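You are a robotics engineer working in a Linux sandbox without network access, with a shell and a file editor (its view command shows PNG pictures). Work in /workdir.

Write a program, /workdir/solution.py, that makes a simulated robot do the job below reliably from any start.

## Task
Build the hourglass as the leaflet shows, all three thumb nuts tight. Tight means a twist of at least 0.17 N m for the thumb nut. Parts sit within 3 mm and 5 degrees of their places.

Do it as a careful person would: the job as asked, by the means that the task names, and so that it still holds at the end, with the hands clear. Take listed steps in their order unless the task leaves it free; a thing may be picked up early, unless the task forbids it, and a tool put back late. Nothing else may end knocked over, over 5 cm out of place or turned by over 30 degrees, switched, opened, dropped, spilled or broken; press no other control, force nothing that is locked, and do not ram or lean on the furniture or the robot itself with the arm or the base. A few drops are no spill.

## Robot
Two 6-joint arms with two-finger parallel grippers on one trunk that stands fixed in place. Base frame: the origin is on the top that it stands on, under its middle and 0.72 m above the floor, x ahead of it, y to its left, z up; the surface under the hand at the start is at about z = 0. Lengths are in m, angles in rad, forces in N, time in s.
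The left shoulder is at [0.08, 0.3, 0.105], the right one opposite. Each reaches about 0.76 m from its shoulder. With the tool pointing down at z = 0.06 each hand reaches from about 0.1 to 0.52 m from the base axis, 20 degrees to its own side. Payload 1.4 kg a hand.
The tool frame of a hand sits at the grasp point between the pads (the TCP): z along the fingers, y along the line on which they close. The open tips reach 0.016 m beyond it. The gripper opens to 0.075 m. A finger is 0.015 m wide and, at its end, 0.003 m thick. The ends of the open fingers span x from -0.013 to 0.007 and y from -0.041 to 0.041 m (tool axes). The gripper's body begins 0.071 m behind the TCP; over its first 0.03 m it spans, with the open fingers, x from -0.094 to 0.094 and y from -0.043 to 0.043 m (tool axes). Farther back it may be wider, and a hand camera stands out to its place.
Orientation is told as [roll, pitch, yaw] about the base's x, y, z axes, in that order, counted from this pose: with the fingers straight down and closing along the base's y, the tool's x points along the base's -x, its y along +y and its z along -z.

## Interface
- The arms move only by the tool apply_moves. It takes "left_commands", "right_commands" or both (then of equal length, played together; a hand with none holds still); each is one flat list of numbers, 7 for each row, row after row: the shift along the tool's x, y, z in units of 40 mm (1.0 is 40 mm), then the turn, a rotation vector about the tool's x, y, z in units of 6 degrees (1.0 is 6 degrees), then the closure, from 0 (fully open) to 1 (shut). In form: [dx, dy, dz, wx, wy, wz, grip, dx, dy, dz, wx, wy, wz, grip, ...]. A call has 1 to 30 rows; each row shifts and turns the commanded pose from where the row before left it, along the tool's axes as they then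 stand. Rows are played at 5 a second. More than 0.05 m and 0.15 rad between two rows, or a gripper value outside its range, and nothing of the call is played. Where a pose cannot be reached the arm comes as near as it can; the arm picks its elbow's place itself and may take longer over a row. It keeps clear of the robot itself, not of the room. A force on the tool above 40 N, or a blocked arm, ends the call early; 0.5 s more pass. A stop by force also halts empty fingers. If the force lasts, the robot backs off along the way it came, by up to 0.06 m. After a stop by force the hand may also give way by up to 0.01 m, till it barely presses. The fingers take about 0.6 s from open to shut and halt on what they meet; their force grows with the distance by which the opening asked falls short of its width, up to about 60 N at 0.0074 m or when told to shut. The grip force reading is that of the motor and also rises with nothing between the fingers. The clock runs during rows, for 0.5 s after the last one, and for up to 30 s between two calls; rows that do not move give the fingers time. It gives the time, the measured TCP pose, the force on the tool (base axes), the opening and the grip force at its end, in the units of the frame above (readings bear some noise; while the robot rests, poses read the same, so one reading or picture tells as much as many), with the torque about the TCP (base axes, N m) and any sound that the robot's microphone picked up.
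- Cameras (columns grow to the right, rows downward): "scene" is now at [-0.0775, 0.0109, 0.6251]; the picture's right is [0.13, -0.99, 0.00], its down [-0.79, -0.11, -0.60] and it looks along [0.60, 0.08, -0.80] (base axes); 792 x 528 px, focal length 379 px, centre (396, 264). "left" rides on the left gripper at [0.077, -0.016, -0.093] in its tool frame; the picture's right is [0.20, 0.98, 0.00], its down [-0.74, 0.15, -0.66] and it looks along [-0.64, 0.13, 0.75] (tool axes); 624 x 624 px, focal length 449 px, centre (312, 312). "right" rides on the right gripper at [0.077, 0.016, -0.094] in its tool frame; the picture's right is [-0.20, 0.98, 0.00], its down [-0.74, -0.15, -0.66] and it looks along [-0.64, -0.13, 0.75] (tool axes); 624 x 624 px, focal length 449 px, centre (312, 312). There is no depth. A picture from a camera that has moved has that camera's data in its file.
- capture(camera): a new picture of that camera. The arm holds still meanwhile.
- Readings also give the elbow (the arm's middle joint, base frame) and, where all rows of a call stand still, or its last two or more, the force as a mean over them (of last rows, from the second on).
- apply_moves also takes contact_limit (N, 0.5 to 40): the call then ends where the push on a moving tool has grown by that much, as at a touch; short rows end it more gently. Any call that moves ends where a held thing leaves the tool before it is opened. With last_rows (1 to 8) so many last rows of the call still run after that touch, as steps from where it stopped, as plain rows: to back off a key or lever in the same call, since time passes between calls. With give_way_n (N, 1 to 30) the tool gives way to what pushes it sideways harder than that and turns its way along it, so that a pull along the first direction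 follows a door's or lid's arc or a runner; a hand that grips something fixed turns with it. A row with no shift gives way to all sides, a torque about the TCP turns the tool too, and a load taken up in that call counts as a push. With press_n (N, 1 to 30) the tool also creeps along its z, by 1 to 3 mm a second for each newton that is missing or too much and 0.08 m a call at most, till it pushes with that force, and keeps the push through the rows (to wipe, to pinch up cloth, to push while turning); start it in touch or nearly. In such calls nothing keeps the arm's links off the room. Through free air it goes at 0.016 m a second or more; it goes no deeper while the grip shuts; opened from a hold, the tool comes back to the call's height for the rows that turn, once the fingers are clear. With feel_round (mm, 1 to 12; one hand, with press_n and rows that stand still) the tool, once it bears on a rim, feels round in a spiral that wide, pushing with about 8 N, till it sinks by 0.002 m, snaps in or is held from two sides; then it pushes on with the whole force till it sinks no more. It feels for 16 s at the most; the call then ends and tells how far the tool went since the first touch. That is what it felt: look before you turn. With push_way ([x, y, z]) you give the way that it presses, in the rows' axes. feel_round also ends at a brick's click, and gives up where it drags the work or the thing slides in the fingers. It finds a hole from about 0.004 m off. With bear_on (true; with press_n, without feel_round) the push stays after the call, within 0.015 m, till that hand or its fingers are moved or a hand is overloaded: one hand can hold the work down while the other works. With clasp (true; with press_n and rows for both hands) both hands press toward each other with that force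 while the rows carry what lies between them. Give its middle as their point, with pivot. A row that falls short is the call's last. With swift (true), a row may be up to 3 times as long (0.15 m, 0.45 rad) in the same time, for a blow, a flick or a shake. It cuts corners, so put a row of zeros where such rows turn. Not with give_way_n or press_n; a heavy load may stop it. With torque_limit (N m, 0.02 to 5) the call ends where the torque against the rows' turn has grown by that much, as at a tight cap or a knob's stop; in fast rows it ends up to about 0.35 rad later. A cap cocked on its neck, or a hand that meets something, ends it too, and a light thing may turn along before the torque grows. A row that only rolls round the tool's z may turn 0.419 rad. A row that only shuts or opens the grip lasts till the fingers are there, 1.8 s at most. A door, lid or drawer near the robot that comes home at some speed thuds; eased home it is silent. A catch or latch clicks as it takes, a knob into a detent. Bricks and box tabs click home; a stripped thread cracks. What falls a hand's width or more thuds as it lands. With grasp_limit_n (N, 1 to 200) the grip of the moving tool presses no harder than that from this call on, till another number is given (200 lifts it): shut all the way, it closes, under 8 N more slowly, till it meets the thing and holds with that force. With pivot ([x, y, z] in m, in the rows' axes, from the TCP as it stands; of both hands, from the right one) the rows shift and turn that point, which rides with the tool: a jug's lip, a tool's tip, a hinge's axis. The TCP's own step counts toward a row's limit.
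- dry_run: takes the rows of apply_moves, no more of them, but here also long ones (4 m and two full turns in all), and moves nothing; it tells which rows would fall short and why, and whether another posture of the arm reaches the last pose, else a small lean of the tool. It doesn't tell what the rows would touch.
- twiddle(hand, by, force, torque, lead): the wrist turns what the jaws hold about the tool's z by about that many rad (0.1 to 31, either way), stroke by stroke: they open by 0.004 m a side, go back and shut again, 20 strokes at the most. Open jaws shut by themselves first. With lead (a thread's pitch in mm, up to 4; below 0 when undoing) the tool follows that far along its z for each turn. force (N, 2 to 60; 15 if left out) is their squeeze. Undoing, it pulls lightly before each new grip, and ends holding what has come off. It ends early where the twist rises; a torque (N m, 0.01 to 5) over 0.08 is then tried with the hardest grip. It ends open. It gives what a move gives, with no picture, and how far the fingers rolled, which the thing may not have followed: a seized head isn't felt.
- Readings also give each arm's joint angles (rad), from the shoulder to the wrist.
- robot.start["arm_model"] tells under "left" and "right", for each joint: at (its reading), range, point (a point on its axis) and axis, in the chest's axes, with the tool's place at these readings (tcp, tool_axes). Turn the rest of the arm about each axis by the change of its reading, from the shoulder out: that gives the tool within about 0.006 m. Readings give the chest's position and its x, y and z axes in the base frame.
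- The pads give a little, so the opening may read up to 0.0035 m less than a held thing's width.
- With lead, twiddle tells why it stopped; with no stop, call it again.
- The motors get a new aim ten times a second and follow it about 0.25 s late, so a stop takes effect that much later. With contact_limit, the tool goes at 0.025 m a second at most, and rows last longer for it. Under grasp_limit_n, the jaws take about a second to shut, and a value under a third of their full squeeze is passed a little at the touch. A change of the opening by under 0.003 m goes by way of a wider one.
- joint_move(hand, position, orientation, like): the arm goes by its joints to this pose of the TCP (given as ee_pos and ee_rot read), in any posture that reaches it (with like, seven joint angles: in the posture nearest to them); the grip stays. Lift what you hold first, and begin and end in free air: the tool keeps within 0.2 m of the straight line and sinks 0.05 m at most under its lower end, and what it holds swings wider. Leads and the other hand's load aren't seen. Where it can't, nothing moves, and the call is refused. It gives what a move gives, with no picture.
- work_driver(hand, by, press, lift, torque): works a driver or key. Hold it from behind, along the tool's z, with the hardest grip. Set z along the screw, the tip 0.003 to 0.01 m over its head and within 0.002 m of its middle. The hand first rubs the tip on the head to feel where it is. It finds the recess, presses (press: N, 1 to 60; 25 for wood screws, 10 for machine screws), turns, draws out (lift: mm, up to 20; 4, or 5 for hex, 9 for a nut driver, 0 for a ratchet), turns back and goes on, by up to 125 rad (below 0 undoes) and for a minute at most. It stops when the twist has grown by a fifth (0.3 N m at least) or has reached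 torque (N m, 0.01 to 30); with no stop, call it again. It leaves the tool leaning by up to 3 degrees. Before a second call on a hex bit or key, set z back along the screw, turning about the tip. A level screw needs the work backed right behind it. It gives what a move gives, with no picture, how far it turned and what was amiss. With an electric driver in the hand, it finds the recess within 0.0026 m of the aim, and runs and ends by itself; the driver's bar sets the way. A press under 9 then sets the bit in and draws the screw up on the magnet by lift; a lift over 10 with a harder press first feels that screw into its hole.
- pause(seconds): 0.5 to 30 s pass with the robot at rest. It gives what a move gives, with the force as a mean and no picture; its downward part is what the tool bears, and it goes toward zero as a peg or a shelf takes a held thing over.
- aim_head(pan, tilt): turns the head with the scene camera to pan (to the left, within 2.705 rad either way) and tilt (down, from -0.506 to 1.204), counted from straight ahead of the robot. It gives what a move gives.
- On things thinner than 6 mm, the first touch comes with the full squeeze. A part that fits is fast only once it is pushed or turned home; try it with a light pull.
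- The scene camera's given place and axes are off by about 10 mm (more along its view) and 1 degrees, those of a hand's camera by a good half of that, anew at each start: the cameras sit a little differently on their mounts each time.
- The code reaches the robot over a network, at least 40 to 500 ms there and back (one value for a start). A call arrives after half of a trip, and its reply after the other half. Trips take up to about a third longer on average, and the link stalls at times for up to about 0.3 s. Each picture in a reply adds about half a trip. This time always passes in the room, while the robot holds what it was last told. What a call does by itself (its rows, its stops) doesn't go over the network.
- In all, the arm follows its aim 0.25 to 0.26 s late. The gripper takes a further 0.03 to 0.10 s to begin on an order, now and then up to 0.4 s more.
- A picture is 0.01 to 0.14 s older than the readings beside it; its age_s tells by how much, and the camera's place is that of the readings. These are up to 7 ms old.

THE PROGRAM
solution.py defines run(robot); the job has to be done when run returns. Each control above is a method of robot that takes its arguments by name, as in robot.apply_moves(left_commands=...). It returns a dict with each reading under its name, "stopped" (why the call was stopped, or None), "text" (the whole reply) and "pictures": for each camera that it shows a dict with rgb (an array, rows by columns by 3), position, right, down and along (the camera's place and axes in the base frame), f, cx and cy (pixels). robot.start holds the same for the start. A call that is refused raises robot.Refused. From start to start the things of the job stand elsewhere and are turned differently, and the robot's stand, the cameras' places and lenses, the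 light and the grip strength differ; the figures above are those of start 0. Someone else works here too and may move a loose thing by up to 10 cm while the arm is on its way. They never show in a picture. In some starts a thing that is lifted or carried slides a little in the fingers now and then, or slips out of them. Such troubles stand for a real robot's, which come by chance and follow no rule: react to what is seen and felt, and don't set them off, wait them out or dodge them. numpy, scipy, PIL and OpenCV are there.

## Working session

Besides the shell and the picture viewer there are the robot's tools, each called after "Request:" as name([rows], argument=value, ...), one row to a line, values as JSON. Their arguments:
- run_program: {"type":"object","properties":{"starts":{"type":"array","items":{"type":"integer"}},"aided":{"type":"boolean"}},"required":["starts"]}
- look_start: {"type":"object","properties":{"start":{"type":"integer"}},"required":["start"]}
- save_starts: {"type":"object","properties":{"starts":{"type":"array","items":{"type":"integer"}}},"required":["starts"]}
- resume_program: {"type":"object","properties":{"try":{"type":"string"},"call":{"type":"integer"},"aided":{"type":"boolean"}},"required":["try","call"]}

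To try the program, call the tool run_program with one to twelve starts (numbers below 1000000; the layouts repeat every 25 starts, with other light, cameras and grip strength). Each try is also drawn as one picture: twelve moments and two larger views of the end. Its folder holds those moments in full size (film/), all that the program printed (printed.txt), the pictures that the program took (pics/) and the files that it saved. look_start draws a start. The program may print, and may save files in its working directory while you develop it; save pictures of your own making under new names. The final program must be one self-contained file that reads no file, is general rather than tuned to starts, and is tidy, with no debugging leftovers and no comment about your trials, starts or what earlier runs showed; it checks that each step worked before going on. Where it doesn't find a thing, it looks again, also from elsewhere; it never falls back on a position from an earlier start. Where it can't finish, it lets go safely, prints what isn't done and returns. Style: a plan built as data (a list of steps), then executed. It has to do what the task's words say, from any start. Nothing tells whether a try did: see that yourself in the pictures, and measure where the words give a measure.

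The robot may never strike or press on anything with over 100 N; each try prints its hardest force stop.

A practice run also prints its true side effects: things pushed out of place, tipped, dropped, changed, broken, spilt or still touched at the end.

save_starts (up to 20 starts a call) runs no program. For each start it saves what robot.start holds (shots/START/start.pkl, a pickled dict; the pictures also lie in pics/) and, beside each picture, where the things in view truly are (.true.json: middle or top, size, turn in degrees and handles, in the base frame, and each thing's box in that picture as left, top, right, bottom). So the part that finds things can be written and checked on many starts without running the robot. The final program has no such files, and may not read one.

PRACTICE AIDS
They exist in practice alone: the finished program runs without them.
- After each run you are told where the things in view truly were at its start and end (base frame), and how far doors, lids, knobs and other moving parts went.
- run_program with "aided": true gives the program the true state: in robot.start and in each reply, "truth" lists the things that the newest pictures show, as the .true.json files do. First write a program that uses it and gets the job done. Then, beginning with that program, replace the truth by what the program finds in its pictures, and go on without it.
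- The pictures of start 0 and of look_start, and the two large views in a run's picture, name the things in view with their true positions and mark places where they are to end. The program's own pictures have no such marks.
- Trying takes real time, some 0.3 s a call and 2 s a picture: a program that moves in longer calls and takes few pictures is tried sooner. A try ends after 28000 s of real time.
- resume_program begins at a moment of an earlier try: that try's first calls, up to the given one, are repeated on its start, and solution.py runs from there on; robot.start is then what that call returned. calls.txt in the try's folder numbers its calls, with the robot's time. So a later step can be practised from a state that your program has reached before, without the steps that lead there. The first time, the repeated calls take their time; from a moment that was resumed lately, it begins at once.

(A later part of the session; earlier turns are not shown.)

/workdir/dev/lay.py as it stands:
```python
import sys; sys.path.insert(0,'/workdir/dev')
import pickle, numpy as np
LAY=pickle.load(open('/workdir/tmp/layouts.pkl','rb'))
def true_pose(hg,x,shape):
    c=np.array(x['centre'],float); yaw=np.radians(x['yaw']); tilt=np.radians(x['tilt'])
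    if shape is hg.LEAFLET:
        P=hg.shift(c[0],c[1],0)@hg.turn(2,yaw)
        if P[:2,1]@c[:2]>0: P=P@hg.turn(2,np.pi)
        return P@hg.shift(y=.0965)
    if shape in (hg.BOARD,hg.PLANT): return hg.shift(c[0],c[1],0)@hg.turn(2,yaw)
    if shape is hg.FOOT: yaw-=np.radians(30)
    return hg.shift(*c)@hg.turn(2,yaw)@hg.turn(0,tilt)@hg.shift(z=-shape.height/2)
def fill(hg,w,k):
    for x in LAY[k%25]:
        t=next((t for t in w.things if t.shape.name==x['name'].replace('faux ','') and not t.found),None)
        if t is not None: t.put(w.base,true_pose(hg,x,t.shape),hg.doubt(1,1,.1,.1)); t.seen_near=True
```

```bash
cd /workdir; cat src/85_grasp.py
```

```text
# ------------------------------------------------------------------ grasps

SPINS = np.arange(0, 360, 10) * DEG
HOVER = 60 * MM
REGRASP = 6.0   # the cost of setting a part down and taking it again
HAND_AXES = np.array([hand_axes(azimuth * DEG, tilt * DEG) @ turn(Z, roll * DEG)
                      for azimuth in range(0, 360, 15) for tilt in (12, 22, 32, 45, 60)
                      for roll in range(0, 360, 20)])
SHUT_FINGERS = np.array([[x, y * thickness, z] for y in (-1, 1) for back in (0, 1)
                         for z, least, thickness in np.linspace((16, -7, 3), (-12, -28, 7), 12)
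                         for x in [least if back else 7]]) * MM


@dataclass
class Grip:
    """A way to hold a part: the tool's pose in the part's frame, and the jaws' settings."""
    tool: np.ndarray
    width: float
    opening: float
    force: float
    penalty: float
    fits: bool = True   # whether it may serve to fit the part, not just to move it about
    lying_penalty: float = 0.0   # added when the part lies, so that its weight twists the pads


def pinches(width, opening, force, tilts, tip_heights, asides=(0,)):
    """Grips across an upright part, with the fingertips down to some heights (mm, degrees)."""
    grips = []
    for tilt, (rank, height), aside in itertools.product(tilts, enumerate(tip_heights), asides):
        tool = hand_axes(0, tilt * DEG)
        tool[:3, 3] = -tool[:3, :3] @ PAD + [0, aside * MM, 0]
        tool[2, 3] += height * MM - carry(tool, FINGERTIPS[1].corners)[:, 2].min()
        grips.append(Grip(tool, width * MM, opening * MM, force,
                          0.3 * rank + abs(tilt - 27) / 60))
    return grips


def clasps(width, opening, force, tilts, height, short, fits=True, skews=(0,)):
    """Grips for a lying part, at a height on its axis, with the pads so far short of the axis."""
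    return [Grip(shift(z=height * MM) @ hand_axes(0, tilt * DEG) @ turn(Z, askew * DEG)
                 @ shift(*-PAD - short * MM * UP),
                 width * MM, opening * MM, force, 1.5 + abs(askew) / 12, fits)
            for tilt, askew in itertools.product(tilts, skews)]


def in_view(grips):
    """Lets only such grips fit a part as show the hand's camera the rod below it."""
    depths = np.arange(0, 100, 2) * MM
    for grip in grips:
        rod = carry(inverse(grip.tool @ camera_mount("left")), -np.outer(depths, UP))
        depth = depths[(abs(rod[:, :2]) < 0.67 * rod[:, 2:]).all(1)].max(initial=0)
        grip.fits = depth >= 26 * MM
        grip.penalty += grip.fits * 8 * np.exp(-depth / (20 * MM))
    return grips


GRIPS = {
    CORK: pinches(40, 58, 10, (-30, -22, -15, 0, 12, 20, 27, 34, 40, 45), (2.5,)),
    BULB: ([replace(grip, lying_penalty=15)
            for grip in pinches(24, 46, 36, (20, 27, 35, 45, 60, 75), (142,))]
           + clasps(56, 70, 32, (30, 45, 60, 75, 90, 105, 120, -45, -60, -75, -90), 123, -3, False)
           + clasps(56, 70, 32, (75, 90, 105, 120, 135, -60, -75, -90), 29, -3, False)
           + [grip for height in (123, 29) for grip in clasps(
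               56, 70, 32, (60, 75, 90, 105, 120, -60, -75, -90, -105), height, -3, False, (-22, 22))]),
    COLLAR: in_view(pinches(19.6, 40, 35, (-15, 0, 12, 20, 27, 34, 42, 55, 65), (13,))
                    + clasps(19.6, 40, 35, (40, 60, 75, 90, 105, 125), 15, 3)),
    COLUMN: in_view(pinches(16, 38, 48, (20, 27, 35, 45, 55), (32, 44, 58))
                    + pinches(16, 38, 48, (27, 45, 60, 75), (75, 95))
                    + clasps(16, 38, 48, (45, 60, 75, 90, 105, 125), 36, 4)
                    + clasps(16, 38, 48, (45, 60, 75, 90, 105, 125), 80, 4)),
    TOP: pinches(53, 72, 45, (12, 17, 22, 27, 33), (3,), (41.5, -41.5)),
    NUT: in_view(pinches(24, 44, 15, (-15, 0, 12, 17, 22, 27, 33, 45, 55), (2,))
                 + clasps(24, 44, 15, (40, 60, 75, 90, 110, -135), 9, 1)),
}
STROKE_STEP = 5 * DEG
STROKE_GRIPS = pinches(24, 40, 20, (12, 17, 22, 27, 33, 45), (3,))


@dataclass
class Seat:
    """Where a part belongs on the foot, and the ways by which it can be brought there."""
    shape: Shape
    pose: np.ndarray
    ways: list              # each a list of shifts from the seat, ending with none
    entry: float            # the height above the seat at which it must be in line
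    slides: bool = False    # whether it may slide down the last stretch by itself
    mate: Shape = None      # the loose part, fitted before, that it must be in line with


@dataclass
class Approach:
    """Postures that lead the hand to a part or a seat."""
    cost: float
    postures: np.ndarray = None
    spin: float = 0.0
    way: np.ndarray = None


@dataclass
class Pick:
    """Which arm takes which part, and how."""
    cost: float
    arm: Arm = None
    part: Thing = None
    grip: Grip = None
    approach: Approach = None


def cheapest(options):
    return min(options, key=lambda option: option.cost)


def stations(corners, step=20 * MM):
    """Points along a broken line."""
    corners = np.array(corners, float)
    return np.vstack([corners[0]] + [np.linspace(a, b, int(norm(b - a) / step) + 2)[1:]
                                     for a, b in zip(corners, corners[1:])])


def posture_costs(room, tools, reserve=0.0):
    """Postures for tool poses, and a cost that is infinite where they can't be taken.

    The reserve is an angle to keep from the joints' limits for what is not known yet.
    """
    joints, spare = room.arm.solve(tools)
    spare = spare - reserve
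    usable = spare > 0.03
    clear = np.zeros(spare.shape)
    if usable.any():
        clear[usable] = room.clearance(joints[usable])
    costs = 8 * np.exp(-np.maximum(clear, 0) / (5 * MM)) + 3 * np.exp(-abs(spare) / 0.1)
    return joints, np.where(usable & (clear > 0.5 * MM), costs, np.inf)


def pick_approaches(world, arm, part, grip):
    """For each spin about the part's axis, the way down to this grip."""
    spins, penalty = SPINS, grip.penalty
    if abs(part.pose[2, 2]) < 0.9:
        spins = heading(part.pose[2]) + np.r_[-30:31:10, 150:211:10] * DEG
        penalty += grip.lying_penalty
    grasps = part.pose @ turn(Z, spins) @ grip.tool
    summit = max(carry(part.pose, solid.corners)[:, 2].max() for solid in part.shape.solids)
    hover = max(HOVER, summit - grasps[0, 2, 3] + 35 * MM)
    room = Room(world, arm, grip.opening, touched=[part])
    joints, costs = posture_costs(room, shift(z=np.linspace(hover, 0, 5)) @ grasps[:, None])
    costs = costs.max(1) + 6 * abs(grasps[:, 2, 1]) + penalty
    return [Approach(*entry) for entry in zip(costs, joints, spins)]


def seat_approaches(world, arm, part, in_hand, gap, seat, spins, reserve):
    """For each spin about the seat's axis, the best way to bring a held part there."""
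    room = Room(world, arm, gap, (part, in_hand), grazed=world.assembly())
    best = [Approach(np.inf)] * len(spins)
    for rank, way in enumerate(seat.ways):
        way = stations(way, 12 * MM if seat.slides else 20 * MM)
        poses = shift(*way.T) @ (seat.pose @ turn(Z, spins))[:, None]
        joints, costs = posture_costs(room, world.foot.pose @ poses @ inverse(in_hand), reserve)
        costs = np.maximum.accumulate(costs, 1) + 0.2 * (rank > 0)
        threaded = seat.entry - min(22 * MM, 0.6 * part.shape.height)
        may_stop = way[:, 2] < threaded if seat.slides else norm(way) < 1e-9
        costs = np.where(may_stop, costs + way[:, 2] / (25 * MM), np.inf)
        for i, end in enumerate(costs.argmin(1)):
            if costs[i, end] < best[i].cost:
                best[i] = Approach(costs[i, end], joints[i, :end + 1], spins[i], way[:end + 1])
    return best


def seat_spins(shape):
    return np.arange(3) * 120 * DEG if shape is TOP else SPINS


def fitting_costs(world, arm, part, grip, seat):
    """For each spin about the seat's axis, how hard it is to fit a part held by this grip."""
    if not grip.fits:
        return np.full(len(SPINS), np.inf)
    landings = seat_approaches(world, arm, part, inverse(grip.tool), grip.width + 8 * MM, seat,
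                               SPINS, 0.03)
    return np.array([landing.cost for landing in landings])


class Places:
    """Free places on the table, where a part can be set down to be taken in another way."""

    def __init__(self, world, part):
        self.world, self.part, shape = world, part, part.shape
        bench = Solid([[x + aside, y - aside, z] for x, y, _ in world.bench + [world.foot.middle]
                       for z in (-1, 1) for aside in (-0.02, 0.02)])
        spots = np.array(list(itertools.product(np.arange(0, 0.6, 0.02),
                                                np.arange(-0.7, 0.7, 0.02), [0])))
        reach = np.min([norm(spots - arm.base) for arm in world.arms.values()], 0)
        spots = spots[(bench.distance(spots) < 0.02) & (reach > 0.2) & (reach < 0.5)]
        balls = np.vstack([HEAD_POLE] + [balls_of(thing.shape, thing.pose)
                                         for thing in world.found() if thing is not part])
        room = (norm(spots[:, None, :2] - balls[:, :2]) - balls[:, 3]).min(1) - shape.radius
        chosen = []
        for i in np.argsort(-room):
            if room[i] > 25 * MM and (norm(spots[chosen] - spots[i]) > 0.07).all():
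                chosen.append(i)
        rests = [np.eye(4)]
        if shape not in (CORK, TOP):
            rests += [shift(z=shape.radius) @ turn(Z, yaw) @ turn(Y, np.pi / 2)
                      @ shift(z=-shape.height / 2) for yaw in np.arange(0, 360, 30) * DEG]
        places = [(shift(*spots[i]) @ rest, 3 * np.exp(-room[i] / 0.05) + lean(rest))
                  for i, rest in itertools.product(chosen[:16], rests)]
        if part.taken_from is not None and lean(part.taken_from) < 5 * DEG:
            places.append((part.taken_from, 3.0))
        self.poses = np.reshape([pose @ turn(Z, SPINS[::2]) for pose, _ in places],
                                (-1, len(SPINS) // 2, 4, 4))
        self.penalties = np.array([penalty for _, penalty in places])

    def reaching(self, arm, in_hand, gap):
        """For each place and spin, the cost of holding the part there."""
        room = Room(self.world, arm, gap, (self.part, in_hand), touched=[self.part])
        tools = self.poses @ inverse(in_hand)
        level = abs(tools[..., 2, 1]) < 0.25
        costs = np.full(level.shape, np.inf)
        costs[level] = posture_costs(room, shift(z=[0, HOVER]) @ tools[level][:, None])[1].max(1)
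        return costs + self.penalties[:, None]

    def onward(self, seat):
        """What it costs to get the part to the seat from each (arm, grip), and from each place."""
        holds = list(itertools.product(self.world.arms.values(), GRIPS[seat.shape]))
        lying = self.poses[:, 0, 2, 2] < 0.9
        table = np.array([self.reaching(arm, inverse(grip.tool), grip.opening).min(1)
                          + grip.penalty + lying * grip.lying_penalty for arm, grip in holds])
        from_holds = direct = np.array([fitting_costs(self.world, arm, self.part, grip, seat).min()
                                        for arm, grip in holds])
        for _ in range(3):
            from_places = (table + from_holds[:, None]).min(0) + REGRASP
            from_holds = np.minimum(direct, (table + from_places).min(1, initial=np.inf))
        return from_holds, from_places


def choose_pick(world, parts, seat, by_table=False):
    """The pick that serves best for both taking and fitting, maybe by way of the table."""
    best = Pick(np.inf)
    onward = Places(world, parts[0]).onward(seat)[0] if by_table else None
    for i, (arm, grip) in enumerate(itertools.product(world.arms.values(), GRIPS[seat.shape])):
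        picks = [(part, pick) for part in parts if norm(part.middle - arm.base) < 0.8
                 and (grip.fits or by_table)
                 for pick in pick_approaches(world, arm, part, grip) if pick.cost < best.cost]
        if not picks:
            continue
        costs = onward[[i]] if by_table else fitting_costs(world, arm, picks[0][0], grip, seat)
        for part, pick in picks:
            fitting = costs
            if seat.shape is TOP and not by_table:
                fitting = costs[abs(wrap(SPINS - pick.spin, 120 * DEG)) < 5 * DEG]
            best = cheapest([best, Pick(pick.cost + fitting.min(), arm, part, grip, pick)])
    return best


def choose_push(world, shape, start, goal, touched=()):
    """The best way for the shut fingertips to push a round part along what it stands on.

    Gives the cost, the arm, and the tool's pose when it touches the part at the start.
    """
    way = unit((goal - start) * [1, 1, 0])
    tips = carry(HAND_AXES, SHUT_FINGERS)
    heights = tips[..., 2] - tips[..., 2].min(1, keepdims=True)
    ahead = tips @ way
    low = np.where(heights < 7.5 * MM, ahead, -1)
    weights = np.exp((low - low.max(1, keepdims=True)) / (0.7 * MM))[..., None]
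    front = (weights * tips).sum(1) / weights.sum(1)
    tools = HAND_AXES.copy()
    tools[:, :3, 3] = start - shape.radius * way - front
    tools[:, 2, 3] = start[2] + 2 * MM - tips[..., 2].min(1)
    tools = tools[np.where(heights < shape.height + 2 * MM, ahead, -1).max(1) < low.max(1) + MM]
    steps = stations([-8 * MM * way, (goal - start) * [1, 1, 0]], 40 * MM)
    options = []
    for arm in world.arms.values():
        room = Room(world, arm, 0.0, touched=touched, grazed=[world.foot])
        joints, costs = posture_costs(room, shift(*steps.T) @ tools[:, None])
        costs = costs.max(1) - 2 * np.exp(-sweep(joints[:, 0], arm.joints) / 0.05)
        options.append((costs.min(), arm, tools[costs.argmin()]))
    return min(options, key=lambda option: option[0])


def choose_shove(world, part):
    """The place to push a part to, from a spot that is too tight for taking it; or None."""
    start, was, best, least = part.pose[:3, 3], part.local, None, np.inf
    balls = Room(world, world.arms["left"], 0.0, touched=[part]).balls["tip"]
    for way in circle(18):
        for length in (35 * MM, 70 * MM, 105 * MM):
            goal = start + length * way
            path = stations([start, goal], 5 * MM) + 10 * MM * UP
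            cost = choose_push(world, part.shape, start, goal, [part])[0] + length / (70 * MM)
            if cost > least or (norm(path[:, None] - balls[:, :3]) < balls[:, 3] + part.shape.radius).any():
                break
            part.local = shift(*length * way) @ was
            cost += min(pick.cost for arm in world.arms.values() for grip in GRIPS[part.shape]
                        for pick in pick_approaches(world, arm, part, grip))
            part.local = was
            if cost < least:
                best, least = goal, cost
    return best


def choose_press(world):
    """The arm and the tool's pose for putting the shut fingertips on the bulb's upper end."""
    tips = carry(HAND_AXES, SHUT_FINGERS)
    heights = tips[..., 2] - tips[..., 2].min(1, keepdims=True)
    within = (heights < 10 * MM)[..., None]
    middles = (np.where(within, tips, 1).min(1) + np.where(within, tips, -1).max(1)) / 2
    tools = HAND_AXES.copy()
    tools[:, :3, 3] = world.top.middle - middles
    tools[:, 2, 3] = (world.bulb.pose @ shift(z=BULB.height))[2, 3] - tips[..., 2].min(1)
    options = []
    for arm in world.arms.values():
        room = Room(world, arm, 0.0, touched=[world.top], grazed=world.all_of(CORK) + [world.bulb])
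        costs = posture_costs(room, shift(z=np.array([30 * MM, 0])) @ tools[:, None])[1].max(1)
        costs += 4 * lean(tools @ POINT_DOWN) + 3 * abs(tools[:, 2, 1])
        options.append((costs.min(), arm, tools[costs.argmin()]))
    cost, arm, tool = min(options, key=lambda option: option[0])
    if np.isinf(cost):
        raise Trouble("the fingers can't get at the bulb")
    return arm, tool


def choose_stroke(world, nut):
    """The arm, the grip and the spins, from first to last, that turn a nut farthest clockwise."""
    best, most = None, 15 * DEG
    for arm, grip in itertools.product(world.arms.values(), STROKE_GRIPS):
        room = Room(world, arm, grip.opening, touched=[nut], grazed=[world.top])
        spins = heading(nut.middle - arm.base) + np.arange(18, -19, -1) * STROKE_STEP
        tools = shift(*nut.pose[:3, 3]) @ turn(Z, spins) @ grip.tool
        costs = posture_costs(room, shift(z=np.array([0, 12 * MM])) @ tools[:, None], 0.02)[1]
        free = costs.max(1) < 4.5
        for fits, run in itertools.groupby(range(len(spins)), free.item):
            run = spins[list(run)]
            if fits and run[0] - run[-1] - 4 * grip.penalty ** 2 > most:
                best, most = (arm, grip, run), run[0] - run[-1] - 4 * grip.penalty ** 2
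    if best is None:
        raise Trouble("the hand has no room to turn the thumb nut")
    return best


def from_above(shape, x, y, z, entry, slides=False, mate=None):
    """A seat that is reached straight down from over the rods."""
    way = [(0, 0, ROD_TOP + 14 * MM - z), (0, 0, 0)]
    return Seat(shape, shift(x, y, z), [way], entry, slides, mate)


def between_rods(shape, z, entry, mate=None):
    """A seat in the foot's recess, reached from above or through a gap between the rods."""
    seat = from_above(shape, 0, 0, z, entry, mate=mate)
    low = entry + 14 * MM
    seat.ways += [[(*-2 * rod, low), (0, 0, low), (0, 0, 0)] for rod in RODS]
    return seat


def in_gap(rod):
    """A place for a cork ring on the foot, in the gap opposite a rod."""
    ways = [[(*-out * rod, up * MM), (0, 0, 12 * MM), (0, 0, 0)]
            for out, up in ((0.6, 30), (0.8, 14), (0, 55))]
    return Seat(CORK, shift(*-1.08 * rod, FOOT_HEIGHT), ways, 0.0)


def on_rod(shape, rod, z):
    return from_above(shape, *RODS[rod], z, ROD_TOP - z, shape is not NUT)
```

```bash
cd /workdir; cat dev/mock.py; cat dev/harness.py; cat dev/mocks.sh
```

```text
"""kinematic mock of the robot with ideal vision: logic checks only.  python3 dev/mock.py layout"""
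import sys, os; sys.path.insert(0,'/workdir/dev')
import harness, numpy as np
from lay import LAY, true_pose
k=int(sys.argv[1]); d='/workdir/tmp/mock/%d'%k; os.system('rm -rf '+d); os.makedirs(d); os.chdir(d)
hg=harness.load(); from hg import *
import pickle
rng=np.random.default_rng(k+int(os.environ.get('SEED',0)))
class T:
    def __init__(s,shape,pose): s.shape,s.pose=shape,pose; s.on=None
class A: pass
class Mock:
    class Refused(Exception): pass
    def __init__(s):
        st=pickle.load(open('/workdir/shots/%d/start.pkl'%k,'rb')); s.t=0
        s.things=[T(sh,true_pose(hg,x,sh)) for x in LAY[k%25] for sh in set(INVENTORY) if sh.name==x['name'].replace('faux ','')]
        for sh in (BOARD,):
            pass
        s.foot=next(t for t in s.things if t.shape is FOOT); s.arms={}; s.w=World(type('R',(),{'start':st}))
        for side,a in s.w.arms.items():
            m=s.arms[side]=A(); m.a=a; m.motors=a.motors.copy(); m.cmd=a.tool_at(a.motors); m.bias=rng.normal(size=6)*OFFSET_DOUBT*.8; m.gap=.075; m.held=None; m.loaded=False
            m.cam=nudge(a.mount,rng.normal(size=6)*doubt(4,4,.3,.3)); m.fr=FRICTION*rng.uniform(.7,1.3,6)
        s.cam0=st['pictures']['scene']; s.pan0,s.tilt0=s.pan,s.tilt=st['head pan, tilt']; s.camerr=rng.normal(size=6)*doubt(5,10,.5,.5); s.worst={}
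        hands={e:s.reply(e)['pictures'][e] for e in ('left','right')}; s.start=s.reply('scene'); s.start['pictures'].update(hands)
    def tool(s,m): return m.a.tool_at(m.motors+m.bias)
    def reply(s,eye=None):
        r={'stopped':None,'time_s':s.t,'text':'','pictures':{}}
        for side,m in s.arms.items():
            P=m.a.tool_at(m.motors); R=(P@inverse(POINT_DOWN))[:3,:3]
            r.update({side+'_ee_pos':P[:3,3].tolist(),side+'_ee_rot':[np.arctan2(R[2,1],R[2,2]),-np.arcsin(R[2,0]),np.arctan2(R[1,0],R[0,0])],side+'_finger_gap':m.gap,
                      side+'_ft_torque':[0,0,.05+getattr(m.held,'tw',0)],side+'_wrist_force':[0,0,0],side+'_joint angles':list(np.insert(m.motors*[-m.a.sign,1,1,1,-m.a.sign,-m.a.sign]+[0,0,0,0,np.pi/2,0],2,0))})
        r['truth']=[{'name':t.shape.name,'centre':(t.pose@shift(z=t.shape.height/2))[:3,3],'yaw':0,'tilt':np.degrees(lean(t.pose))} for t in s.things if t.shape not in SCENERY]
        if eye:
            if eye=='scene':
                c=s.cam0; P=camera_pose(c['position'],[c['right'],c['down'],c['along']]); H=lambda p,t:shift(-.04,0,.6)@turn(Z,p)@turn(Y,t)
                P=H(s.pan,s.tilt)@inverse(H(s.pan0,s.tilt0))@P; s.eye=P@nudge(np.eye(4),s.camerr); f,W,Hh=379,792,528
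            else: m=s.arms[eye]; P=m.a.tool_at(m.motors)@m.a.mount; s.eye=s.tool(m)@m.cam; f,W,Hh=449,624,624; s.hand=m
            r['pictures'][eye]=dict(position=P[:3,3],right=P[:3,0],down=P[:3,1],along=P[:3,2],f=f,cx=W/2,cy=Hh/2,size=(W,Hh))
        return r
    def capture(s,camera): s.t+=.4; return s.reply(camera)
    def aim_head(s,pan,tilt): s.pan,s.tilt=pan,tilt; s.t+=1; return s.reply()
    def joint_move(s,**kw):
        m=s.arms[kw['hand']]; m.cmd=m.a.tool_at(m.motors); return s.reply()
    def dry_run(s,**kw):
        for side,m in s.arms.items():
            cmd=m.cmd
            for i,row in enumerate(np.reshape(kw.get(side+'_commands',[]),(-1,7))):
                cmd=cmd@nudge(np.eye(4),np.r_[row[:3]*.04,row[3:6]*6*DEG])
                if m.a.guard_gaps(m.a.solve(cmd)[0][None])[0]<-.001: return {'stopped':None,side+' hand would fall short':'row %d'%(i+1)}
        return {'stopped':None}
    def pause(s,seconds): s.t+=seconds; return s.reply()
    def drop(s,t):
        L=inverse(s.foot.pose)@t.pose; xy=L[:2,3]; rod=RODS[norm(RODS-xy).argmin()]; z=0; upright=lean(t.pose)<.6
        if t.shape in (COLLAR,COLUMN,NUT) and norm(rod-xy)<.005: xy=rod; z={COLLAR:.018,COLUMN:.043,NUT:min(.179,t.pose[2,3]) if t.on else .179}[t.shape]; t.on=True
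        elif norm(xy)<.005: xy=0*xy; z={CORK:.155 if L[2,3]>.1 else .013,BULB:.014,TOP:.161}[t.shape]
        elif norm(xy)<.067: z=.018
        if z==0 and not upright:
            c=(t.pose@shift(z=t.shape.height/2))[:3,3]; spy_log('MOCK lay',(c[2]-t.shape.radius)*1000,np.degrees(lean(t.pose)))
            t.pose=shift(c[0],c[1],t.shape.radius)@turn(Z,heading(t.pose[:3,2]))@turn(Y,np.pi/2)@shift(z=-t.shape.height/2)
        if upright:
            if abs(t.pose[2,3]-z)>.006: spy_log('MOCK fall %s %.0f mm'%(t.shape.name,(t.pose[2,3]-z)*1000))
            t.pose=s.foot.pose@shift(*xy,z)@turn(Z,heading(L[:3,0]))
    def apply_moves(s,**kw):
        s.t+=.9
        for side,m in s.arms.items():
            for row in np.reshape(kw.get(side+'_commands',[]),(-1,7)):
                if norm(row[:3])*.04>.05 or norm(row[3:6])*6*DEG>.15: raise s.Refused('row too long')
                s.t+=.2; m.cmd=m.cmd@nudge(np.eye(4),np.r_[row[:3]*.04,row[3:6]*6*DEG]); aim,spare=m.a.solve(m.cmd)
                m.loaded=bool(m.held) and (m.loaded or norm(row[:6])>1e-3)
                if m.loaded and not m.held.on: aim=aim+m.a.torques_of(aim,[(TOOL,m.held.shape.mass*1.05,(m.inhand@shift(z=min(m.held.shape.height/2,.05)))[:3,3])])/STIFFNESS
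                if spare<-.02: spy_log('MOCK unreachable',aim)
                m.motors=np.clip(m.motors,aim-m.fr*rng.uniform(.93,1.07,6),aim+m.fr*rng.uniform(.93,1.07,6)); tool=s.tool(m); gap=.075*(1-row[6])
                if m.held:
                    t=m.held
                    if t.shape is NUT and t.on:
                        spin=heading(tool[:3,1])
                        if t.pose[2,3]<=.173: t.tw=min(.3,getattr(t,'tw',0)+max(0,-wrap(spin-m.spin))/DEG*.0046)
                        t.pose[2,3]=max(.173,t.pose[2,3]+wrap(spin-m.spin)/(2*np.pi)*MM); m.spin=spin
                        if getattr(t,'tw',0)>.12 and 'torque_limit' in kw:
                            m.cmd=m.a.tool_at(m.motors); return dict(s.reply(),stopped='torque')
                    else: t.pose=tool@m.inhand
                    if gap>m.gap+.001: s.drop(t); m.held=None
                if not m.held:
                    if gap<m.gap-.001:
                        for t in s.things:
                            if t.shape in GRIPS:
                                w=GRIPS[t.shape][0].width; L=inverse(tool)@t.pose; pad=(inverse(L)@shift(*PAD))[:3,3]
                                if t.shape is BULB and pad[2]<.138: w=.056
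                                off=norm(pad[:2])-(.0415 if t.shape is TOP else 0)
                                if gap<w<m.gap and abs(off)<.012 and -.002<pad[2]<t.shape.height+.008:
                                    if t.shape is not TOP and not (t.shape is NUT and t.on): t.pose=shift(*-tool[:3,1]*(L@shift(z=pad[2]))[1,3])@t.pose
                                    if t.shape in (NUT,COLLAR) and not t.on:
                                        L=inverse(tool)@t.pose; a=np.arcsin(L[1,2]); ax=unit(cross(L[:3,2],np.eye(3)[1])); t.pose=tool@shift(*PAD)@nudge(np.eye(4),np.r_[0,0,0,-a*ax])@shift(*-PAD)@L
                                    m.held=t; m.inhand=inverse(tool)@t.pose; m.gap=w-.001; m.spin=heading(tool[:3,1])
                    if not m.held: m.gap=gap
                if m.gap<.002:
                    for t in s.things:
                        if t.shape is CORK and abs(t.pose[2,3]-.018)<1e-4:
                            P=carry(tool,SHUT_FINGERS); v=(t.pose[:3,3]-P[P[:,2]<.03])[:,:2]
                            if len(v) and norm(v).min()<.02:
                                u=v[norm(v).argmin()]; t.pose[:2,3]+=unit(u)*(.02-norm(u))
                                if norm((t.pose-s.foot.pose)[:2,3])<.003: t.pose[:3,3]=*s.foot.pose[:2,3],.013
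                fr=link_frames(m.a.base,m.motors+m.bias)
                for t in s.things:
                    if t is m.held: continue
                    B=balls_of(t.shape,t.pose)
                    for name,link,local,solid in m.a.body(m.gap):
                        g=gap_to_balls(solid,(fr[link]@local)[None],B)[0]
                        if g<-.001 and not (name=='tip' and t.shape is not FOOT): spy_log('MOCK touch',name,t.shape.name,'%.1f'%(g*1000))
        return s.reply()
def spy_log(*a): hg.LOG(*a)
M=Mock()
def pic(s,shot): s.size=np.array(shot['size']); s.focal=shot['f']; s.centre=np.array([shot['cx'],shot['cy']])-.5
hg.Picture.__init__=pic; hg.World.learn_table_tone=lambda s:None
def aligned(t,pose):
    P=inverse(M.eye)@t.pose; per={FOOT:120*DEG,TOP:120*DEG,BOARD:np.pi,LEAFLET:2*np.pi}.get(t.shape); a=heading((inverse(P)@pose)[:3,0])
    return P@turn(Z,a if per is None else per*round(a/per))
def fit(s,pose,cov):
    if len(s.outline(pose)[0])<8: return Sighting(pose)
    C=[inverse(M.hand.cam)] if s.shape is OPEN_FINGERS else [aligned(t,pose) for t in M.things if t.shape is s.shape]
    miss=Sighting(pose,s.outline(pose)[3],.1,0)
    if not C: return miss
    P=min(C,key=lambda P:norm((P-pose)[:3,3])); e=twist_to(P,pose)
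    if e@np.linalg.solve(cov+np.diag(doubt(1,1,1,1)**2),e)>30: return miss
    pts,ac,b,shown=s.outline(P)
    if len(pts)<8: return Sighting(pose)
    R=s.sensitivity(P,pts,ac); w=np.minimum(1,s.shape.spacing*s.picture.focal/pts[:,2]/4)/.36; w*=min(1,130/w.sum()); I=R.T@(w[:,None]*R)
    return Sighting(P,shown,.85,.5,len(pts),I,.5*R.T@(np.sqrt(w)*rng.normal(size=len(w))),pts.mean(0))
hg.Matcher.fit=fit
def cand(s,shape,rests,table,tiles,size):
    out=[]
    for t in M.things:
        if t.shape is shape and len(tiles) and norm(tiles-t.pose[:2,3]).min()<size and not any(m.held is t for m in M.arms.values()):
            r=min(rests,key=lambda r:norm(r.pose[:3,2]-t.pose[:3,2]))
            if norm(r.pose[:3,2]-t.pose[:3,2])<.4 and t.pose[2,3]<.04: out.append((inverse(M.eye)@t.pose,r))
    return out
hg.World.candidates=cand
hg.TRIES=4
harness.run(M,hg,pics=False,steps=eval(sys.argv[2]) if len(sys.argv)>2 else None)
"""development harness: tracing, checkpoints, truth comparison"""
import os; os.environ.setdefault('OMP_NUM_THREADS','1'); os.environ.setdefault('OPENBLAS_NUM_THREADS','1')
import sys, types, pickle, time, traceback, functools, io, linecache, builtins
sys.path.insert(0,'/workdir/dev')
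import numpy as np, cv2
import build, draw
np.set_printoptions(precision=3,suppress=True,linewidth=220)
def load(src=None,path='hg_src.py'):
    src=src or build.source()
    if path: open(path,'w').write(src)
    hg=types.ModuleType('hg'); sys.modules['hg']=hg
    linecache.cache['hg.py']=(len(src),None,src.splitlines(True),'hg.py')
    exec(compile(src,'hg.py','exec'),hg.__dict__); hg.LOG=lambda *a:None; return hg
def shared(hg):
    return {k:v for k,v in vars(hg).items() if isinstance(v,hg.Shape)}
def dump(hg,obj,path,robot):
    ids={id(v):k for k,v in shared(hg).items()}
    class P(pickle.Pickler):
        def persistent_id(s,o):
            if o is robot: return 'robot'
            if isinstance(o,hg.Picture): return 'none'
            return ids.get(id(o))
    P(open(path,'wb')).dump(obj)
def undump(hg,path,robot=None):
    class U(pickle.Unpickler):
        def persistent_load(s,k): return robot if k=='robot' else None if k=='none' else getattr(hg,k)
    return U(open(path,'rb')).load()
def short(a):
    if isinstance(a,np.ndarray):
        if a.shape==(4,4): return 'P'+str((a[:3,3]*1000).round(1))
        return str(a) if a.size<8 else 'arr%s'%(a.shape,)
    if hasattr(a,'cost'): return '<%.1f %s>'%(a.cost,'' if getattr(a,'grip',None) is None else '%s %s tilt %.0f'%(a.arm.side,(a.part.middle*1000).round(),np.degrees(np.arctan2(a.grip.tool[0,2],-a.grip.tool[2,2]))))
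    if hasattr(a,'shape') and hasattr(a.shape,'name'): return a.shape.name.split()[-1]
    if hasattr(a,'name'): return a.name.split()[-1]
    if hasattr(a,'side'): return a.side
    if hasattr(a,'arm'): return a.arm.side
    if isinstance(a,(float,np.floating)): return '%.4g'%a
    if isinstance(a,(list,tuple)): return '['+','.join(short(x) for x in a[:6])+']'
    if isinstance(a,(int,str,bool,np.bool_,type(None))): return str(a)
    return type(a).__name__
class Spy:
    until=1e99
    def __init__(s,robot,out):
        s.r=robot; s.start=robot.start; s.Refused=robot.Refused; s.n=0; s.t=robot.start['time_s']; s.out=out; s.depth=0
        s.truth=robot.start.get('truth'); s.pics=0; s.replies=open('replies.pkl','wb'); s.shot=None
    def log(s,*a): print('%4d %6.1f %s'%(s.n,s.t,' '*s.depth)+' '.join(x if isinstance(x,str) else short(x) for x in a),file=s.out,flush=True)
    def __getattr__(s,name):
        f=getattr(s.r,name)
        def call(**kw):
            try: r=f(**kw)
            except s.Refused as e:
                s.log('REFUSED',name,str(e)[:300]); raise
            s.n+=1
            if time.time()>s.until: raise TimeoutError('real time cap')
            s.t=r.get('time_s',s.t); s.truth=r.get('truth',s.truth); s.last=r
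            pickle.dump((s.n,name,kw,{k:v for k,v in r.items() if k!='pictures'}),s.replies); s.replies.flush()
            if r.get('stopped'): s.log('STOPPED',name,r['stopped'])
            for l in r.get('text','').split('\n'):
                if 'heard' in l or 'short' in l and 'row' in l: s.log('TEXT',l[:200])
            return r
        return call
TRACE={'Builder':None,'Scout':None,'Mover':['travel','settle','withdraw','shut','open_to','restart','glide'],'World':['forget']}
QUIET={'holder','fetch','ready','landing','cost_of_gap','check_hold','sight','fit','place_of','height_over','nearest','sits','occupant','has_slipped','spare_parts','make_way','likeliest_spot','suppose_seated','note_hold','comb','park','is_on','strokes','holds','wring','eyes','vantage','resting_place','upper_ring'}
def instrument(hg,spy,pics=True):
    from lay import true_pose
    hg.LOG=spy.log
    hg.print=lambda *a:(spy.log('PRINT',*a), builtins.print(a[0][:160]) if not a[0].startswith('  ') else None)
    def wrap(owner,name):
        f=getattr(owner,name); meth=isinstance(owner,type)
        @functools.wraps(f)
        def g(*a,**k):
            args=' '.join(short(x) for x in a[meth:]); leaf=meth and owner.__name__ in ('Mover','World') or not meth
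            if not leaf: spy.log(name,args)
            spy.depth+=1; c=time.process_time(); n=spy.n; r='EXC'
            try:
                r=f(*a,**k); return r
            finally:
                spy.depth-=1
                if leaf: spy.log(name,args,'->',short(r),'calls %d cpu %.1f'%(spy.n-n,time.process_time()-c),*(['gap %.1f'%(a[0].arm.gap*1000)] if name=='shut' else []))
        setattr(owner,name,g)
    for cn,names in TRACE.items():
        c=getattr(hg,cn)
        for n in names or [n for n,v in vars(c).items() if isinstance(v,types.FunctionType) and n[0]!='_' and n not in QUIET]:
            if hasattr(c,n): wrap(c,n)
    for n in ('choose_pick','choose_stroke'):
        if hasattr(hg,n): wrap(hg,n)
    def err(w,t):
        T=[x for x in spy.truth or [] if x['name'].replace('faux ','')==t.shape.name]
        if not T: return ''
        m=t.middle; x=min(T,key=lambda x:np.linalg.norm(np.array(x['centre'])-m))
        if t.shape in hg.SCENERY: e=(t.pose[:3,3]-true_pose(hg,x,t.shape)[:3,3])*1000
        else: e=(m-x['centre'])*1000
        return '(%.0f,%.0f,%.0f%s)'%(*e,' t%.0f/%.0f'%(np.degrees(hg.lean(t.pose)),x['tilt']) if x['tilt']>1.5 or hg.lean(t.pose)>.03 else '')
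    take_in=hg.World.take_in; discover=hg.World.discover; observe=hg.World.observe; res={}
    def obs(w,t,*a):
        res[t]=r=observe(w,t,*a); return r
    hg.World.observe=obs
    def ti(w,eye,shot,things=None):
        res.clear(); c=time.process_time()
        if pics: dump(hg,(w,eye,{k:v for k,v in shot.items() if k!='rgb'},things),'st/%04d.pkl'%spy.n,spy); cv2.imwrite('st/%04d.png'%spy.n,shot['rgb'][:,:,::-1])
        take_in(w,eye,shot,things)
        spy.log('look',eye,'cpu %.1f'%(time.process_time()-c),*['%s%s%s'%('' if r else '!',short(t)[:4],err(w,t)) for t,r in res.items() if r is not None and t.found],
                *['held?'+err(w,a.held) for a in w.arms.values() if a.held and res.get(a.held,1) is None])
        if pics: cv2.imwrite('ov/%04d.jpg'%spy.n,draw.overlay(hg,w),[1,80])
    hg.World.take_in=ti
    def di(w,shape,*a,**k):
        was=set(w.found()); c=time.process_time(); discover(w,shape,*a,**k); new=[t for t in w.found() if t not in was]
        if new or time.process_time()-c>1: spy.log('discover',shape,*a,'cpu %.1f'%(time.process_time()-c),*['%s%s'%((t.middle*1000).round(),err(w,t)) for t in new])
    hg.World.discover=di
    attempt=hg.attempt
    def at(builder,step):
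        spy.builder=builder; k=next(i for i,s in enumerate(hg.FULL) if s is step)
        def act(b,seat):
            dump(hg,(builder,k,spy.n),'ck/%04d_%d.pkl'%(spy.n,k),spy); spy.log('=== step',k,step.title); spy.step=k
            return getattr(builder,step.skill.__name__)(seat)
        return attempt(builder,hg.Step(step.title,act,step.seat))
    hg.attempt=at; hg.FULL=list(hg.PLAN)
def run(robot,hg=None,pics=True,steps=None,after=None,minutes=1e6):
    Spy.until=time.time()+60*minutes
    hg=hg or load()
    for d in ('st','ov','ck'): os.makedirs(d,exist_ok=True)
    spy=Spy(robot,open('trace.txt','w')); instrument(hg,spy,pics); spy.step=-1
    if steps is not None: hg.PLAN=[hg.FULL[i] for i in steps]
    try:
        if robot.start['time_s']>1:
            b,k,spy.n=undump(hg,open('/workdir/dev/resume.txt').read().strip(),spy)
            hg.PLAN=[s for s in hg.PLAN if any(s is f for f in hg.FULL[k:])]
            hg.Builder.__new__=lambda c,*a:b; hg.Builder.__init__=lambda *a:None
        hg.run(spy)
        if after: after(hg,spy)
    except Exception:
        spy.log(traceback.format_exc()); print(traceback.format_exc()[-700:])
    n=sum('PRINT   ' in l for l in open('trace.txt'))
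    print('step',spy.step,'calls',spy.n,'t %.0f'%spy.t,'cpu %.0f'%time.process_time(),'retries',n)
#!/bin/bash
cd /workdir; printf "%s\n" "$@" | xargs -P2 -I{} sh -c 'python3 dev/mock.py {} > tmp/mock_{}.txt 2>&1; echo {} $(cat tmp/mock_{}.txt | cut -c1-150) touch $(grep -c "MOCK touch" tmp/mock/{}/trace.txt)'
```

```bash
cd /workdir; cat dev/ed.py; cat dev/steps.py | head -30; python3 dev/steps.py 026 1 | tail -16; grep -n "NUT_START\|NUT_LEVEL" src/2*.py
```

```text
import glob
def sub(p,a,b):
    p=glob.glob('/workdir/src/'+p+'*')[0]; s=open(p).read(); assert s.count(a)==1,(p,s.count(a),a); open(p,'w').write(s.replace(a,b))
def cut(p,a,z,b):
    """replace from the start of a up to (not including) z"""
    p=glob.glob('/workdir/src/'+p+'*')[0]; s=open(p).read(); assert s.count(a)==1,(p,s.count(a),a); i=s.index(a); j=s.index(z,i+1) if z else len(s); open(p,'w').write(s[:i]+b+s[j:])
import sys,glob,re
import numpy as np
for d in sorted(glob.glob('/workdir/runs/%s_start*'%sys.argv[1]),key=lambda d:int(d.split('start')[1])):
    L=open(d+'/trace.txt').read().split('\n'); T={}; last=None; end=0
    for l in L:
        m=re.match(r'\s*(\d+)\s+([\d.]+) ',l)
        if not m: continue
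        t=float(m[2]); 
        if last is not None: T[last]=T.get(last,0)+t-end
        end=t
        s=re.search(r'=== step (\d+)',l)
        if s: last=int(s[1])
    print(d.split('start')[1].rjust(3),' '.join('%4.0f'%T.get(k,0) for k in range(18)))
    if len(sys.argv)>2:
        st=0
        for l in L:
            s=re.search(r'=== step (\d+)',l)
            if s: st=int(s[1])
            if 'PRINT' in l or 'thud' in l: print('      ',st,re.sub(r'\s+',' ',l).replace('; trying again','')[:135])
       11  651 1051.2 PRINT no marble top can be taken as it lies
       11  660 1065.7 PRINT no marble top can be taken as it lies
       11  670 1081.0 PRINT no marble top can be taken as it lies
       11  679 1095.3 PRINT no marble top can be taken as it lies
       11  696 1119.1 PRINT Stopped: the left arm was stopped: stopped in row 8 (left hand): the held thing left the tool; the commanded pose is 
 72    9  124   87  107   62   64  102   66   90  191   98  110  416  643  278    0    0    0
       5  277 443.4 TEXT heard: thud
       7  391 611.1 TEXT heard: thud
 73    9   99   89  132   65   88   85   91   96   80  284  113  785  285    0    0    0    0
       5  299 472.6 TEXT heard: thud
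       7  424 657.1 TEXT heard: thud
 74    9   62  102  163   75  116  110  143   70   98   73  127 1254    0    0    0    0    0
       5  320 517.6 TEXT heard: thud
       12 1143 2000.7 PRINT the thumb nut doesn't come to a stop
       12 1285 2246.5 PRINT the fingers did not close on the thumb nut
       12 1321 2318.9 PRINT the fingers did not close on the thumb nut
8:COLUMN_LEVEL, TOP_LEVEL, NUT_LEVEL = 43 * MM, 161 * MM, 173 * MM
9:NUT_START = 179 * MM   # where a nut rests before its thread takes
```

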